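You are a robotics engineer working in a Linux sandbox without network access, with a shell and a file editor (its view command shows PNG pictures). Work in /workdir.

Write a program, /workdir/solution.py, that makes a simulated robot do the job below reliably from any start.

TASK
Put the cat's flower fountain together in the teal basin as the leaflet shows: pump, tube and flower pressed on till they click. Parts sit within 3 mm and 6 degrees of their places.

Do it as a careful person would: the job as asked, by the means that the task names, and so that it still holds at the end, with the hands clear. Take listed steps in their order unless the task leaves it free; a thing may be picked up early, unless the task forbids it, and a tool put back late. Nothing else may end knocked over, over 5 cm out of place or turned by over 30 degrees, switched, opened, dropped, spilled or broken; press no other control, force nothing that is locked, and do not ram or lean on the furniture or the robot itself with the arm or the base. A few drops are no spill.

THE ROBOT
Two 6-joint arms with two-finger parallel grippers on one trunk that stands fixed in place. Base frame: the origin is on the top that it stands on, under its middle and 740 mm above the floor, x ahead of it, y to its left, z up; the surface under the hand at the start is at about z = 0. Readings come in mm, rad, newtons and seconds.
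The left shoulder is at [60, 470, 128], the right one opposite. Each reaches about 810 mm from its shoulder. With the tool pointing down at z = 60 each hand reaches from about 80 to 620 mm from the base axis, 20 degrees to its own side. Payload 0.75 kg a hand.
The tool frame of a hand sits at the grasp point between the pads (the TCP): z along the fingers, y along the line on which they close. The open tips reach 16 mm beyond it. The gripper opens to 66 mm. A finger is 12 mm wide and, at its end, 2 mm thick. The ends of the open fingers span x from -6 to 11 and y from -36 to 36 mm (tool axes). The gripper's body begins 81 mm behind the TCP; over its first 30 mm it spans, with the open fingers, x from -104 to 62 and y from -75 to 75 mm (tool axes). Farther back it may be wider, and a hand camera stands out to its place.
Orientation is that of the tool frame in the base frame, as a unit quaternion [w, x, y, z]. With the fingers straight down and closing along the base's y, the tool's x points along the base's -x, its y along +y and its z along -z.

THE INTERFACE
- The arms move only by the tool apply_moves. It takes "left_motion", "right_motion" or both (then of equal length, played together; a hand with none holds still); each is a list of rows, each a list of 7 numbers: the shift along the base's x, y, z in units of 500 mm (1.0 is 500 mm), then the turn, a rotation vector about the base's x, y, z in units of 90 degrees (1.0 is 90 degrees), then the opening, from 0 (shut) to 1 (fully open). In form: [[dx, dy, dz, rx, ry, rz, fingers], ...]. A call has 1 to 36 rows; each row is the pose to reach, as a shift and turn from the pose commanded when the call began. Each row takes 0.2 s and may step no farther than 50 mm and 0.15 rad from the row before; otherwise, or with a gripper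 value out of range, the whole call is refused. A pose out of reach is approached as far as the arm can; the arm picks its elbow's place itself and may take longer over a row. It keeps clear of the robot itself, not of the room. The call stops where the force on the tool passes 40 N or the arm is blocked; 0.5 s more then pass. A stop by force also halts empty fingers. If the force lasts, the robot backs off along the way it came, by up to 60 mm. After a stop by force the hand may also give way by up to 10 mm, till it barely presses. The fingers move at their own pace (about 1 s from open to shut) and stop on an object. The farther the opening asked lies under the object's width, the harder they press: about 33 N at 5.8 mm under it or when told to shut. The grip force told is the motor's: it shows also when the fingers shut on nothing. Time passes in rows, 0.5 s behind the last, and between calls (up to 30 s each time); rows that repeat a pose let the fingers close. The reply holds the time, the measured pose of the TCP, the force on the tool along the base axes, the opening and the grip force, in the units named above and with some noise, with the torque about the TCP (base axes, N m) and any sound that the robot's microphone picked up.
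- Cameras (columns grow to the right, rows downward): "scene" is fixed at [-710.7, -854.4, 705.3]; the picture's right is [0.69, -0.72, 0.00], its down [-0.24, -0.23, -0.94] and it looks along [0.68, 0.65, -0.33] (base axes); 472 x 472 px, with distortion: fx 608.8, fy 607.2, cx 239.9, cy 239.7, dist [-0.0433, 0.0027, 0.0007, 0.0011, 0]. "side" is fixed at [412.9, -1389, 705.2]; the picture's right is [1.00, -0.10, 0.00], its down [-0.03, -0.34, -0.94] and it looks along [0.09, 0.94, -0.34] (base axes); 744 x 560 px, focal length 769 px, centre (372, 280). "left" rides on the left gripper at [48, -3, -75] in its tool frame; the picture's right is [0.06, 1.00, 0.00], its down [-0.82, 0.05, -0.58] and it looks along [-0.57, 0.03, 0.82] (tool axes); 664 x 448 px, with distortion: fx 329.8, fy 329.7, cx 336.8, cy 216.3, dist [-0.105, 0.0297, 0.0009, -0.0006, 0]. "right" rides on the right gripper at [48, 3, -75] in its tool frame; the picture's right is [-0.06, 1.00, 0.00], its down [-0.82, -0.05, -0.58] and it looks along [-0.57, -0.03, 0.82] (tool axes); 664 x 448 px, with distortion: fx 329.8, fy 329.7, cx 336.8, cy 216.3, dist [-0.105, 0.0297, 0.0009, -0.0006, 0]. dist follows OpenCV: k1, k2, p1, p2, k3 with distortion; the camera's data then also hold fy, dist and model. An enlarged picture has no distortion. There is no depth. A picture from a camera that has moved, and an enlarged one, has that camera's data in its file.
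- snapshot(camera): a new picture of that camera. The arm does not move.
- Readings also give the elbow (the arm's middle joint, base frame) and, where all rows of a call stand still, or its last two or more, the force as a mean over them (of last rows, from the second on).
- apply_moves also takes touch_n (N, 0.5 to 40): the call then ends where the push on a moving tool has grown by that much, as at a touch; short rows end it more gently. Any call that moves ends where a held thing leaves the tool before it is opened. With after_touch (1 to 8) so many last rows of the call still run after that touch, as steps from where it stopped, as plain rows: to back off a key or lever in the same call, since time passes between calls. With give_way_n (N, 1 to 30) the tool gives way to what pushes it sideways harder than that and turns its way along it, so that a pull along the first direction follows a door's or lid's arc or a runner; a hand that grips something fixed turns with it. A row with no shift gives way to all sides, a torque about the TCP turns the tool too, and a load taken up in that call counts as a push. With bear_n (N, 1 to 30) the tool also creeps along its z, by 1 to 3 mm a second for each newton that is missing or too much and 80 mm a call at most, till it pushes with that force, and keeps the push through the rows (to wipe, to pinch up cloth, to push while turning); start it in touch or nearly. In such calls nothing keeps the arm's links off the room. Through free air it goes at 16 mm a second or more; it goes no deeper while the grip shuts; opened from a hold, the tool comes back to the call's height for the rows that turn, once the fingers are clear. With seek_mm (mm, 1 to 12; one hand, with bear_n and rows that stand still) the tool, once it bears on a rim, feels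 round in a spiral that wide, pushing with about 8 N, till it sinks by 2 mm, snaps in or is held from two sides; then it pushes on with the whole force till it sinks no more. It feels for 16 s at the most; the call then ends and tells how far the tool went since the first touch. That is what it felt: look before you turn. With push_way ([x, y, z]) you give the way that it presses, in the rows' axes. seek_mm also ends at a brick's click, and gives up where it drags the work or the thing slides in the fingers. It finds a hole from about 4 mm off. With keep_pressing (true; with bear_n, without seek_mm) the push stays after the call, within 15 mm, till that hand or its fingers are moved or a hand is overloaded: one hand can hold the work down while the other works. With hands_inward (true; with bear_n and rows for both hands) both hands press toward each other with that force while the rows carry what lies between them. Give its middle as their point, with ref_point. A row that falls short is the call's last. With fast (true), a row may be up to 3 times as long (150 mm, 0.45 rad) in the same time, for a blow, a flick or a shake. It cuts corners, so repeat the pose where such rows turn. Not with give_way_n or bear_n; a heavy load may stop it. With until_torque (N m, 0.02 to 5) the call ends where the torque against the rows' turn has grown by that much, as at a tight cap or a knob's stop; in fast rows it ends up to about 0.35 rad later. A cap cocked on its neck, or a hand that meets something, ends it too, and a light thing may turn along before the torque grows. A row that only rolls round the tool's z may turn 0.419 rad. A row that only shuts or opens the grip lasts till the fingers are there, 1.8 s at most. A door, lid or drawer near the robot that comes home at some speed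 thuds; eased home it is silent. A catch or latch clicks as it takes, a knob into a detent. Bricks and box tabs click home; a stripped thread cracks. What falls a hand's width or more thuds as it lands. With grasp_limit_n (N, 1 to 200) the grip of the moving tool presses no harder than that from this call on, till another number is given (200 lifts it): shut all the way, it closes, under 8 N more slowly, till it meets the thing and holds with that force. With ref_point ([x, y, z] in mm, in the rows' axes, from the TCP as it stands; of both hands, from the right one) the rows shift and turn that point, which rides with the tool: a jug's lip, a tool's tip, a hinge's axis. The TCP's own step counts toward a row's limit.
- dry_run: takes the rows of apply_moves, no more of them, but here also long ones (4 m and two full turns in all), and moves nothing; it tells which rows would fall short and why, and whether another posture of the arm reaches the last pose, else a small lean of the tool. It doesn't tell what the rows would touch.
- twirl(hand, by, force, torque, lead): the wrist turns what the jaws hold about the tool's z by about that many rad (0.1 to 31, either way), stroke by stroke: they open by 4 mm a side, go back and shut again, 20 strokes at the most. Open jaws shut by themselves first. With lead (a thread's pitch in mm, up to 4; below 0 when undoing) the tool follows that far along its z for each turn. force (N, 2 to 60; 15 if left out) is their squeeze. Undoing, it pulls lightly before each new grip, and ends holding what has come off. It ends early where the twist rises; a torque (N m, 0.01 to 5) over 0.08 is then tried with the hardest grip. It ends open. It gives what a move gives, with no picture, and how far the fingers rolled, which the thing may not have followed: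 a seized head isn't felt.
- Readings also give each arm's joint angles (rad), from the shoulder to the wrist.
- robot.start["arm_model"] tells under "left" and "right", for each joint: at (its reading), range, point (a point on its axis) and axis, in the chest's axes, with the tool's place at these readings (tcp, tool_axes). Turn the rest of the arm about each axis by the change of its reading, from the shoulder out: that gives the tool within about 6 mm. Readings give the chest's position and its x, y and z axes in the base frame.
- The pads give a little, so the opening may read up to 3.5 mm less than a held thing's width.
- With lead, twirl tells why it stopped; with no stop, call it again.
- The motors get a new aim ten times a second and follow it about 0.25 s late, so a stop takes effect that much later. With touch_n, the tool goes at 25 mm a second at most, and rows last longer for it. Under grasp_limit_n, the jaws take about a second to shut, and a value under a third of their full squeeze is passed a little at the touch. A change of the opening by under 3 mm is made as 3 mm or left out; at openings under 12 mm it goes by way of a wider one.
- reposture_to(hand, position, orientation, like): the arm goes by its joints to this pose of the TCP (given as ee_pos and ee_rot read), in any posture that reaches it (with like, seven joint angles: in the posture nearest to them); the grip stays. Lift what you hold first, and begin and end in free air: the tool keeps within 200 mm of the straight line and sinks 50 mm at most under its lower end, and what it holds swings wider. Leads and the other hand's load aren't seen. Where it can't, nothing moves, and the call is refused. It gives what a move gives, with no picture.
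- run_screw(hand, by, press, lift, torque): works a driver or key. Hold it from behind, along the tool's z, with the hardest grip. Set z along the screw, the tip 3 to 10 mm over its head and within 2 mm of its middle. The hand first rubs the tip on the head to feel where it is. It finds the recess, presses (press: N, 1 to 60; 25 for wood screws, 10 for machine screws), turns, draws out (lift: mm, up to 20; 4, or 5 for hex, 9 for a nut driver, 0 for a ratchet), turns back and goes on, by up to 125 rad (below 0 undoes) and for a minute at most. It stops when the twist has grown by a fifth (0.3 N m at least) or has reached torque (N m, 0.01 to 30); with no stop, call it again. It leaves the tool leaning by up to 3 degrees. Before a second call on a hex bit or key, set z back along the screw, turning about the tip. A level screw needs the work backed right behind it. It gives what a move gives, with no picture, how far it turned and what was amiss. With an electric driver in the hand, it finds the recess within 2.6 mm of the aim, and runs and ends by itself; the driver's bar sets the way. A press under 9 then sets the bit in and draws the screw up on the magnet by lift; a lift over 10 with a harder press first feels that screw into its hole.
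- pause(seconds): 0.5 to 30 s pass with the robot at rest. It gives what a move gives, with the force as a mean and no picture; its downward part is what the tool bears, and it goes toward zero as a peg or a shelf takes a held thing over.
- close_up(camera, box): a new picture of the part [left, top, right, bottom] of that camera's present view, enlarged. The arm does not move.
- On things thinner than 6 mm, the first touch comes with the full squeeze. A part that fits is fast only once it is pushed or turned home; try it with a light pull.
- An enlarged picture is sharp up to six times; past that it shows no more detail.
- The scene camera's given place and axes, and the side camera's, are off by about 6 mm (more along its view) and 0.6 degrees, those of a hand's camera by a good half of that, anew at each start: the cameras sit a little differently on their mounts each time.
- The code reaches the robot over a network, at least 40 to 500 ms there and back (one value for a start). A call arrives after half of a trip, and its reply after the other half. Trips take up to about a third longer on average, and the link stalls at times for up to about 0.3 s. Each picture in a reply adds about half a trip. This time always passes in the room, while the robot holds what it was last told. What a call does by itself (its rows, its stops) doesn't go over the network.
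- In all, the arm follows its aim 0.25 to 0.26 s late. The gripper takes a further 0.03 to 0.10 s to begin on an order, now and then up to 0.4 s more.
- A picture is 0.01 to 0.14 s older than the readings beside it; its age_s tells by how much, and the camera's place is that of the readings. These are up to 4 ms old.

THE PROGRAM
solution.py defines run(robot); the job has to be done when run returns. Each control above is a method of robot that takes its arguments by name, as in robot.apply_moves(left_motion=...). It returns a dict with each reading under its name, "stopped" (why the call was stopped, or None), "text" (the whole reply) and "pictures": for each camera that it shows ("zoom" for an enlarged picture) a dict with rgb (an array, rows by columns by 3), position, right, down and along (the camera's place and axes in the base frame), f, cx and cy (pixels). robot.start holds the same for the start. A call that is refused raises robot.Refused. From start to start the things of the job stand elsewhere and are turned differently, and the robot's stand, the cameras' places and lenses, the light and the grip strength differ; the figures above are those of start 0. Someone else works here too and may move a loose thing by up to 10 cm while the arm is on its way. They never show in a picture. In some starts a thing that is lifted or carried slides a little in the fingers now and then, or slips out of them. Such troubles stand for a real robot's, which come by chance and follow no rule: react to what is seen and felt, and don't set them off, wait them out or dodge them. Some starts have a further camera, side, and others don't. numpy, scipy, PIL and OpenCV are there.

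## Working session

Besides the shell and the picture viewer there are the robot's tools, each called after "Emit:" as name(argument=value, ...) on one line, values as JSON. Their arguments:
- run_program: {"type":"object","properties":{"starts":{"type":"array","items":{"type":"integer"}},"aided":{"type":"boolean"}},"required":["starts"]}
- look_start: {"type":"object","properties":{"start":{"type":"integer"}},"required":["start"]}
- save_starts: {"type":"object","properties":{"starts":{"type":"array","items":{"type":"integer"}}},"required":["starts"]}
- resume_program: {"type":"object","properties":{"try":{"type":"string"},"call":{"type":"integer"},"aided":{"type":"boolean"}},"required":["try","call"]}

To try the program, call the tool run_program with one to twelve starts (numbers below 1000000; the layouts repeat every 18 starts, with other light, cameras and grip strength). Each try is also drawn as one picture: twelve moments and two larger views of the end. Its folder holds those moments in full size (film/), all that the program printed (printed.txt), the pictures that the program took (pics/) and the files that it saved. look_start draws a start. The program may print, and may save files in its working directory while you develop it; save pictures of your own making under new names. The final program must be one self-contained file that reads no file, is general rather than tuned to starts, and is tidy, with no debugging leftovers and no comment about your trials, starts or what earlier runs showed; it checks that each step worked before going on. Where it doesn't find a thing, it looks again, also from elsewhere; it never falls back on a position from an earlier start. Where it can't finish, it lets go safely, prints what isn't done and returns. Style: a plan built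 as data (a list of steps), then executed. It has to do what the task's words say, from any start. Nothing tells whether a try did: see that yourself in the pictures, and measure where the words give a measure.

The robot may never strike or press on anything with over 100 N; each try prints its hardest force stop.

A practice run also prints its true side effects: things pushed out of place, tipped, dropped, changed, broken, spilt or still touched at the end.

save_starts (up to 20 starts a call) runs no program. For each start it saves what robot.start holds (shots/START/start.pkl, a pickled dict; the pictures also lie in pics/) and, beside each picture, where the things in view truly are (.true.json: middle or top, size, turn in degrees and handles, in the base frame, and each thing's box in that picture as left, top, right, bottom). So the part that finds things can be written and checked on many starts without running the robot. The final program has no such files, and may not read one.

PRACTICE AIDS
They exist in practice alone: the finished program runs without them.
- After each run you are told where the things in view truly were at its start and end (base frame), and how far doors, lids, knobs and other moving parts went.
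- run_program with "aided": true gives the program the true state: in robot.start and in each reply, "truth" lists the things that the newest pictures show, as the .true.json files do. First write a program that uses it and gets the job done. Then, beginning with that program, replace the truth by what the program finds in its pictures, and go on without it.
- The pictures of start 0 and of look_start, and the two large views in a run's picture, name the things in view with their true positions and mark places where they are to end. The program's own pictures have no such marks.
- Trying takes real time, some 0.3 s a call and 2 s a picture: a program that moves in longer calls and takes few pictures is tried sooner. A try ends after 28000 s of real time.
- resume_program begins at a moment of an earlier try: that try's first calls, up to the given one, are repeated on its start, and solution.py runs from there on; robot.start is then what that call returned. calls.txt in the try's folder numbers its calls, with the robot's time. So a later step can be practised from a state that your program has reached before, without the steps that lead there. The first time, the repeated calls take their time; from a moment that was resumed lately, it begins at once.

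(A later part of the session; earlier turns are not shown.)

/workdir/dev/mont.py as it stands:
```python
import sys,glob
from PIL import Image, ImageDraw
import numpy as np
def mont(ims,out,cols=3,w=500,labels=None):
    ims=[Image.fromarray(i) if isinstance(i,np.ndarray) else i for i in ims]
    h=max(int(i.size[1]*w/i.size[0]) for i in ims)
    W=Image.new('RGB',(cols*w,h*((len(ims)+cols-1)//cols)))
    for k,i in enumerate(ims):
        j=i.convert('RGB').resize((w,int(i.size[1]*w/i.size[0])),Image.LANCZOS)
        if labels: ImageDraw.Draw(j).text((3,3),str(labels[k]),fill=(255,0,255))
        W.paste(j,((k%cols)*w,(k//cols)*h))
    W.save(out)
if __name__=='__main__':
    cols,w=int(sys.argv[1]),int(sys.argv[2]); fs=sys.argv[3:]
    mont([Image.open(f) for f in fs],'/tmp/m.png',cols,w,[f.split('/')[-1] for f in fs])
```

View /tmp/m.png

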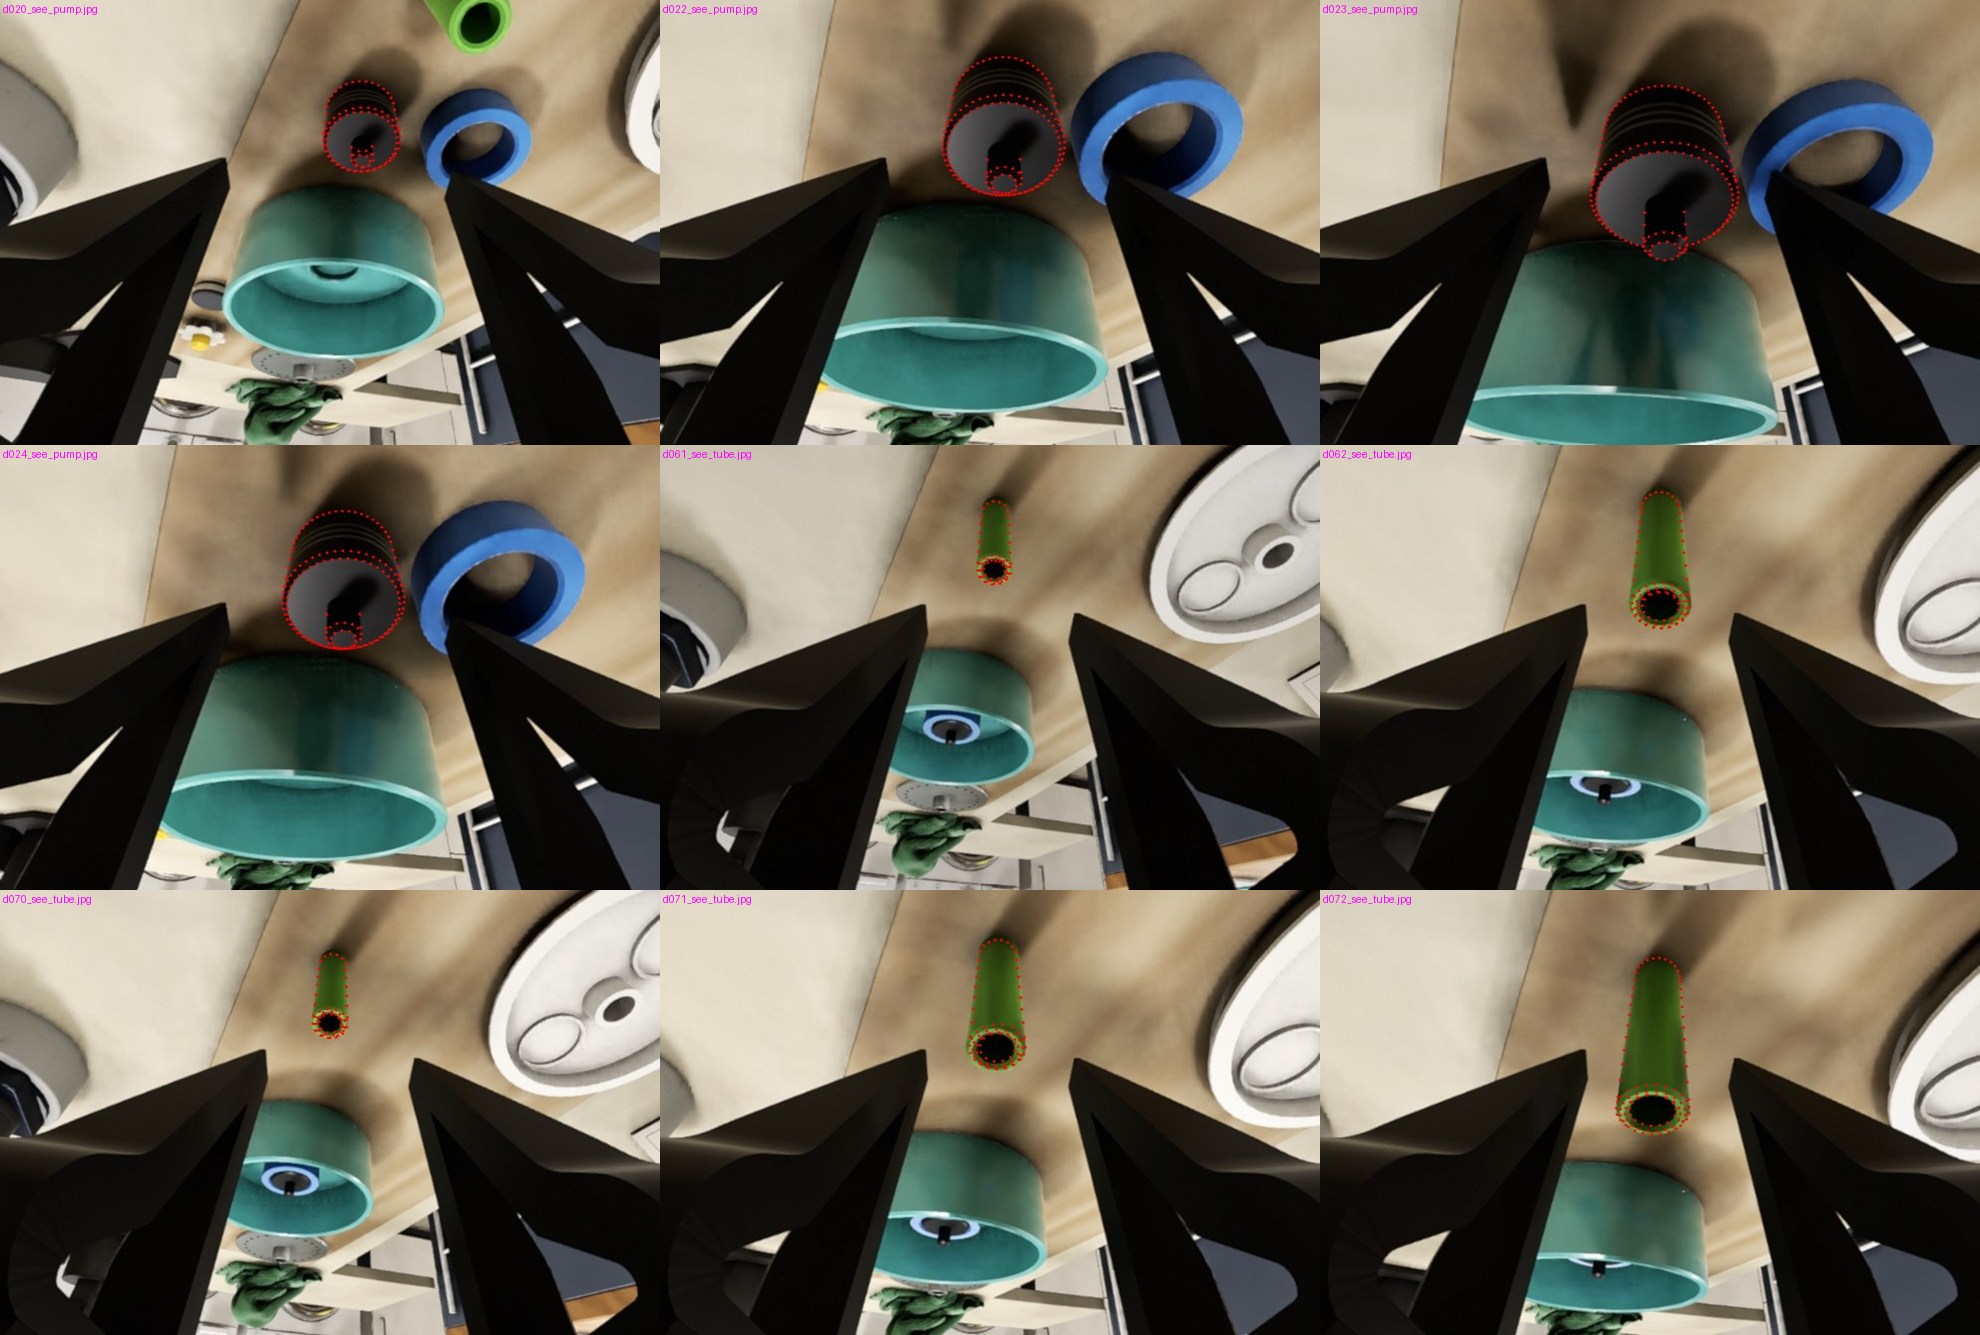

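```bash
cd /workdir/runs/015_start0; ls | grep -v '^d[0-9]'; grep -v 'press\|SOUND' log.txt | cut -c1-190 | sed -n 111,215p
```

```text
calls.txt
film
film.png
log.pkl
log.txt
pics
printed.txt
solution.py
153   [77] part score 0.78 seen 202 moved [0.1 0.3 0.1] turned [0.1 0.0 0.0] near 0.78 wide 0.78
153   [78] stack score 0.69 seen 1910 moved [ 0.1  0.0 -0.7] turned [-0.0 -0.0 -0.0] 
155   [79] part score 0.81 seen 201 moved [-0.1 -0.1 -0.2] turned [-0.1  0.0  0.0] near 0.81 wide 0.81
155   [80] stack score 0.71 seen 1886 moved [-0.1 -0.2  0.1] turned [-0.0  0.0 -0.0] 
155 over [-0.6  0.1  4.8] tilt 0.3 [([0.0, 1.0, 60.0], [65.0, 133.0], 0)]
156 lower 5 [-0.4 -0.0  5.3] tilt [-0.0  0.3 -0.0] F [1.3 0.0 1.4] w 15.7
157 lower 0 [-0.3 -0.2  0.8] tilt [0.0 0.2 0.0] F [0.3 0.6 5.0] w 15.7
165   [81] part score 0.65 seen 255 moved [0.0 0.4 0.1] turned [ 0.3 -0.0  0.0] near 0.65 wide 0.68
165   [82] stack score 0.69 seen 2121 moved [-0.1  0.3 -0.2] turned [-0.2 -0.1 -0.0] 
165 CONFIRM tube [ 0.2 -0.1  0.4] tilt 0.5 [([0.0, 0.0, 41.0], [46.0, 114.0], 0)]
165 pick dish yaw -69 of -69 lean 12 clear 101
169   [83] see dish score 0.82 seen 1632 moved [-1.3  3.1 -0.5] turned [0.4 0.2 0.1] 
172   [84] see dish score 0.80 seen 1427 moved [ 0.5 -0.1 -0.2] turned [ 0.0 -0.0 -0.1] 
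172 above [-0.5 -0.2 24.5]
174   [85] see dish score 0.79 seen 1549 moved [-0.4 -0.3 -0.4] turned [ 0.1 -0.1  0.1] 
174 down [-0.1 -0.8  0.9]
175 gripped 26.9 33.6
182   [86] part score 0.73 seen 2252 moved [-4.8 -1.8  3.8] turned [-0.2 -0.3 -0.2] near 0.26 wide 0.73
182   [87] stack score 0.76 seen 2740 moved [-5.0 -2.5  3.9] turned [-0.1  0.3  0.0] 
185   [88] part score 0.72 seen 2234 moved [ 0.2 -0.0 -0.2] turned [-0.0 -0.1  0.1] near 0.72 wide 0.72
185   [89] stack score 0.75 seen 2678 moved [-0.0  0.1 -0.0] turned [ 0.0 -0.0 -0.0] 
189   [90] part score 0.71 seen 2240 moved [ 0.0  0.2 -0.2] turned [-0.0 -0.0  0.1] near 0.71 wide 0.71
189   [91] stack score 0.76 seen 2478 moved [0.1 0.1 0.0] turned [-0.0 -0.0 -0.0] 
189 over [0.0 0.3 3.7] tilt 0.7 [([0.0, 0.0, 89.0], [117.0, 139.0], 1)]
190 lower 51 [ 0.6 -0.8 51.1] tilt [-0.1  0.7 -0.0] F [ 0.6 -0.2  0.5] w 26.9
191 lower -3 [ 0.3 -1.4 -0.1] tilt [0.1 0.4 0.1] F [ 0.0 -0.4  4.3] w 26.9
195   [92] part score 0.81 seen 2020 moved [-0.9 -0.5 -0.0] turned [ 0.1 -0.1  0.5] near 0.81 wide 0.81
195   [93] stack score 0.79 seen 456 moved [-0.1 -0.3  2.1] turned [ 0.0 -0.0 -0.0] 
195 CONFIRM dish [-0.7 -0.2 -2.2] tilt 0.1 [([-1.0, -1.0, 25.0], [54.0, 74.0], 0)]
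201   [94] stack score 0.68 seen 1962 moved [-0.1  0.4  0.4] turned [-0.4 -0.1 -0.1] 
204   [95] stack score 0.74 seen 1119 moved [ 1.0 -3.0 -4.3] turned [-0.6 -0.8 -1.1] 
207   [96] stack score 0.69 seen 1314 moved [-1.7  1.3  0.7] turned [0.4 1.1 0.4] 
212   [97] stack score 0.73 seen 2300 moved [ 2.5  1.5 -4.0] turned [ 0.3 -0.4 -1.0] 
215   [98] stack score 0.75 seen 1750 moved [ 0.9 -0.2 -1.7] turned [-0.0  0.2  0.8] 
216   [99] spot pod score 0.94 seen 504 moved [ 0.4 -0.7  1.0] turned [-1.1 -0.4  0.0] trust 0.94 at [ 172.0 -133.0    6.0]
217   [100] spot pod score 0.95 seen 487 moved [-0.1 -0.2 -1.6] turned [-1.1  0.2 -0.0] trust 0.95 at [ 248.0 -159.0    6.0]
218   [101] spot disc score 0.87 seen 1398 moved [-0.5  0.2  2.0] turned [0.2 0.4 0.1] trust 0.87 at [ 333.0 -297.0    7.0]
218 pick pod yaw 68 of 68 lean 12 clear 16
221   [102] see pod score 0.83 seen 470 moved [-2.7  0.6  1.0] turned [-0.4  0.1 -0.0] 
224   [103] see pod score 0.88 seen 474 moved [-0.3  0.4  0.3] turned [-0.2  0.1 -0.0] 
224 above [-0.4  0.2 25.5]
226   [104] see pod score 0.92 seen 502 moved [ 0.1 -0.0 -0.4] turned [-0.4  0.1 -0.0] 
226 down [-0.1  0.8 -1.3]
227 gripped 38.7 21.2
231   [105] part score 0.85 seen 342 moved [0.4 0.7 0.8] turned [-0.3  0.1 -0.0] near 0.67 wide 0.85
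231   [106] stack score 0.71 seen 918 moved [-4.1  0.4  2.1] turned [-0.2 -0.3 -0.2] 
233   [107] part score 0.86 seen 283 moved [-0.1 -0.2 -0.1] turned [-0.2  0.1  0.0] near 0.86 wide 0.86
233   [108] stack score 0.75 seen 759 moved [ 0.3 -0.3  0.2] turned [-0.3  0.7  0.9] 
237   [109] part score 0.78 seen 280 moved [ 0.0 -0.3  0.4] turned [ 0.1 -0.1  0.0] near 0.78 wide 0.79
237   [110] stack score 0.76 seen 686 moved [-0.1 -0.2  0.2] turned [-0.0 -0.0 -0.2] 
237 over [-0.1 -0.2  4.8] tilt 0.3 [([3.0, 42.0, 34.0], [66.0, 81.0], 1), ([-6.0, -142.0, -24.0], [8.0, 22.0], 0)]
238 lower -3 [1.7 0.1 3.7] tilt [-0.1 -0.2  0.1] F [-0.9 -0.9 10.5] w 38.7
238 STUCK 3.6608188971250826
240   [111] part score 0.81 seen 252 moved [-0.2  0.3  0.6] turned [-0.0 -0.0  0.0] near 0.81 wide 0.81
240   [112] stack score 0.74 seen 630 moved [0.3 0.0 0.1] turned [-0.1 -0.1  0.2] 
243   [113] part score 0.79 seen 290 moved [-0.2 -0.2 -0.6] turned [-0.2 -0.0  0.0] near 0.79 wide 0.79
243   [114] stack score 0.74 seen 675 moved [-0.4 -0.1 -0.3] turned [-0.0  0.0 -0.2] 
243 over [0.2 0.3 5.0] tilt 0.4 [([3.0, 43.0, 34.0], [66.0, 81.0], 1), ([-6.0, -142.0, -24.0], [8.0, 22.0], 0)]
244 lower -3 [2.8 0.8 3.6] tilt [ 0.0 -0.3 -0.0] F [-1.5 -1.2 12.1] w 38.7
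244 STUCK 3.568005674939471
246   [115] part score 0.77 seen 282 moved [ 0.0 -0.2  0.1] turned [ 0.2  0.1 -0.0] near 0.77 wide 0.78
246   [116] stack score 0.75 seen 650 moved [ 0.3 -0.3 -0.3] turned [-0.0 -0.1 -0.1] 
250   [117] part score 0.80 seen 300 moved [ 0.4  0.2 -0.0] turned [ 0.1  0.0 -0.0] near 0.80 wide 0.80
250   [118] stack score 0.76 seen 884 moved [0.1 0.1 0.4] turned [0.0 0.0 1.6] 
250 over [ 0.4 -0.2  3.1] tilt 0.2 [([2.0, 43.0, 32.0], [64.0, 78.0], 1), ([-6.0, -142.0, -24.0], [8.0, 22.0], 0)]
251 lower -3 [ 2.5 -0.2  3.6] tilt [ 0.0 -0.5  0.1] F [-1.3 -0.7 11.0] w 38.7
251 STUCK 3.5956943433354382
253   [119] part score 0.77 seen 289 moved [-0.4  0.2  0.5] turned [-0.2 -0.1  0.0] near 0.77 wide 0.78
253   [120] stack score 0.74 seen 627 moved [-0.2  0.2  0.1] turned [-0.0  0.0 -1.1] 
257   [121] part score 0.80 seen 269 moved [ 0.2  0.1 -0.1] turned [-0.1  0.2 -0.0] near 0.80 wide 0.80
257   [122] stack score 0.76 seen 678 moved [0.2 0.2 0.1] turned [-0.0 -0.0 -0.4] 
257 over [ 0.1 -0.5  5.0] tilt 0.5 [([4.0, 42.0, 34.0], [66.0, 80.0], 1), ([-6.0, -142.0, -24.0], [8.0, 22.0], 0)]
258 lower -3 [ 1.6 -0.5  4.0] tilt [-0.1 -0.2 -0.0] F [-1.4  0.2  9.1] w 38.7
258 STUCK 4.016341445220746
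260   [123] part score 0.79 seen 253 moved [-0.2 -0.3  0.2] turned [-0.1  0.0  0.0] near 0.79 wide 0.79
260   [124] stack score 0.74 seen 641 moved [-0.0 -0.1 -0.2] turned [ 0.0 -0.0  0.4] 
262   [125] part score 0.81 seen 280 moved [ 0.4  0.1 -0.4] turned [ 0.0 -0.1  0.0] near 0.81 wide 0.81
262   [126] stack score 0.76 seen 667 moved [0.1 0.0 0.1] turned [-0.0  0.0  0.3] 
262 over [-0.0 -0.4  4.4] tilt 0.2 [([3.0, 43.0, 33.0], [65.0, 80.0], 0), ([-6.0, -142.0, -24.0], [8.0, 22.0], 0)]
263 lower -3 [ 2.2 -0.3  4.1] tilt [-0.1 -0.5  0.0] F [-1.4 -1.6 11.4] w 38.7
263 STUCK 4.124677145203378
265   [127] part score 0.80 seen 282 moved [-0.2 -0.2  0.1] turned [ 0.2  0.1 -0.0] near 0.80 wide 0.81
265   [128] stack score 0.75 seen 658 moved [-0.1 -0.1 -0.1] turned [-0.0 -0.0 -0.1] 
268   [129] part score 0.81 seen 296 moved [ 0.0  0.1 -0.2] turned [ 0.0  0.0 -0.0] near 0.81 wide 0.81
268   [130] stack score 0.74 seen 679 moved [ 0.0 -0.1  0.0] turned [-0.0  0.0  0.4] 
268 over [0.2 0.0 4.2] tilt 0.5 [([2.0, 43.0, 33.0], [65.0, 80.0], 1), ([-6.0, -142.0, -24.0], [8.0, 22.0], 0)]
269 lower -3 [2.2 0.2 3.9] tilt [-0.0 -0.2 -0.1] F [-1.4 -0.6 11.4] w 38.7
269 STUCK 3.871180698899792
271   [131] part score 0.77 seen 290 moved [0.0 0.4 0.8] turned [ 0.2 -0.2  0.0] near 0.77 wide 0.77
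271   [132] stack score 0.75 seen 635 moved [0.2 0.2 0.1] turned [ 0.0 -0.1 -1.4] 
273   [133] part score 0.79 seen 272 moved [-0.1 -0.6 -0.8] turned [-0.3  0.2 -0.0] near 0.54 wide 0.79
273   [134] stack score 0.75 seen 695 moved [ 0.1 -0.2 -0.1] turned [-0.0 -0.0  1.2] 
273 over [-0.2 -1.4  5.5] tilt 0.7 [([4.0, 42.0, 35.0], [66.0, 81.0], 1), ([-6.0, -142.0, -24.0], [8.0, 22.0], 0)]
274 lower -3 [ 1.8 -1.3  3.6] tilt [-0.0 -0.1 -0.1] F [-1.7  0.6 11.7] w 38.7
274 STUCK 3.6469320623040318
276   [135] part score 0.79 seen 253 moved [0.1 0.3 0.1] turned [ 0.0 -0.1  0.0] near 0.79 wide 0.79
276   [136] stack score 0.74 seen 643 moved [0.0 0.3 0.0] turned [0.0 0.1 0.4] 
280   [137] part score 0.81 seen 294 moved [ 0.2 -0.0 -0.2] turned [ 0.2 -0.1  0.0] near 0.81 wide 0.81
280   [138] stack score 0.75 seen 685 moved [-0.1 -0.3  0.1] turned [-0.0 -0.0  0.2] 
280 over [-0.1 -0.3  4.4] tilt 0.3 [([2.0, 42.0, 33.0], [65.0, 80.0], 1), ([-6.0, -142.0, -24.0], [8.0, 22.0], 0)]
281 lower -3 [ 1.8 -0.4  3.7] tilt [ 0.0 -0.4 -0.1] F [-1.8 -0.7 12.2] w 38.7
281 STUCK 3.7186167722150003
283   [139] part score 0.77 seen 282 moved [-0.0 -0.1  0.3] turned [ 0.1 -0.3  0.0] near 0.77 wide 0.78
283   [140] stack score 0.73 seen 636 moved [ 0.1  0.3 -0.1] turned [ 0.0 -0.0 -0.1] 
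285   [141] part score 0.79 seen 297 moved [-0.1  0.2 -0.3] turned [-0.3  0.2 -0.0] near 0.79 wide 0.79
```

```bash
cd /workdir/runs/015_start0; python3 ../../dev/mont.py 2 1000 d110* d109* d112* d118* d093* d092*
```

```text
(no output)
```

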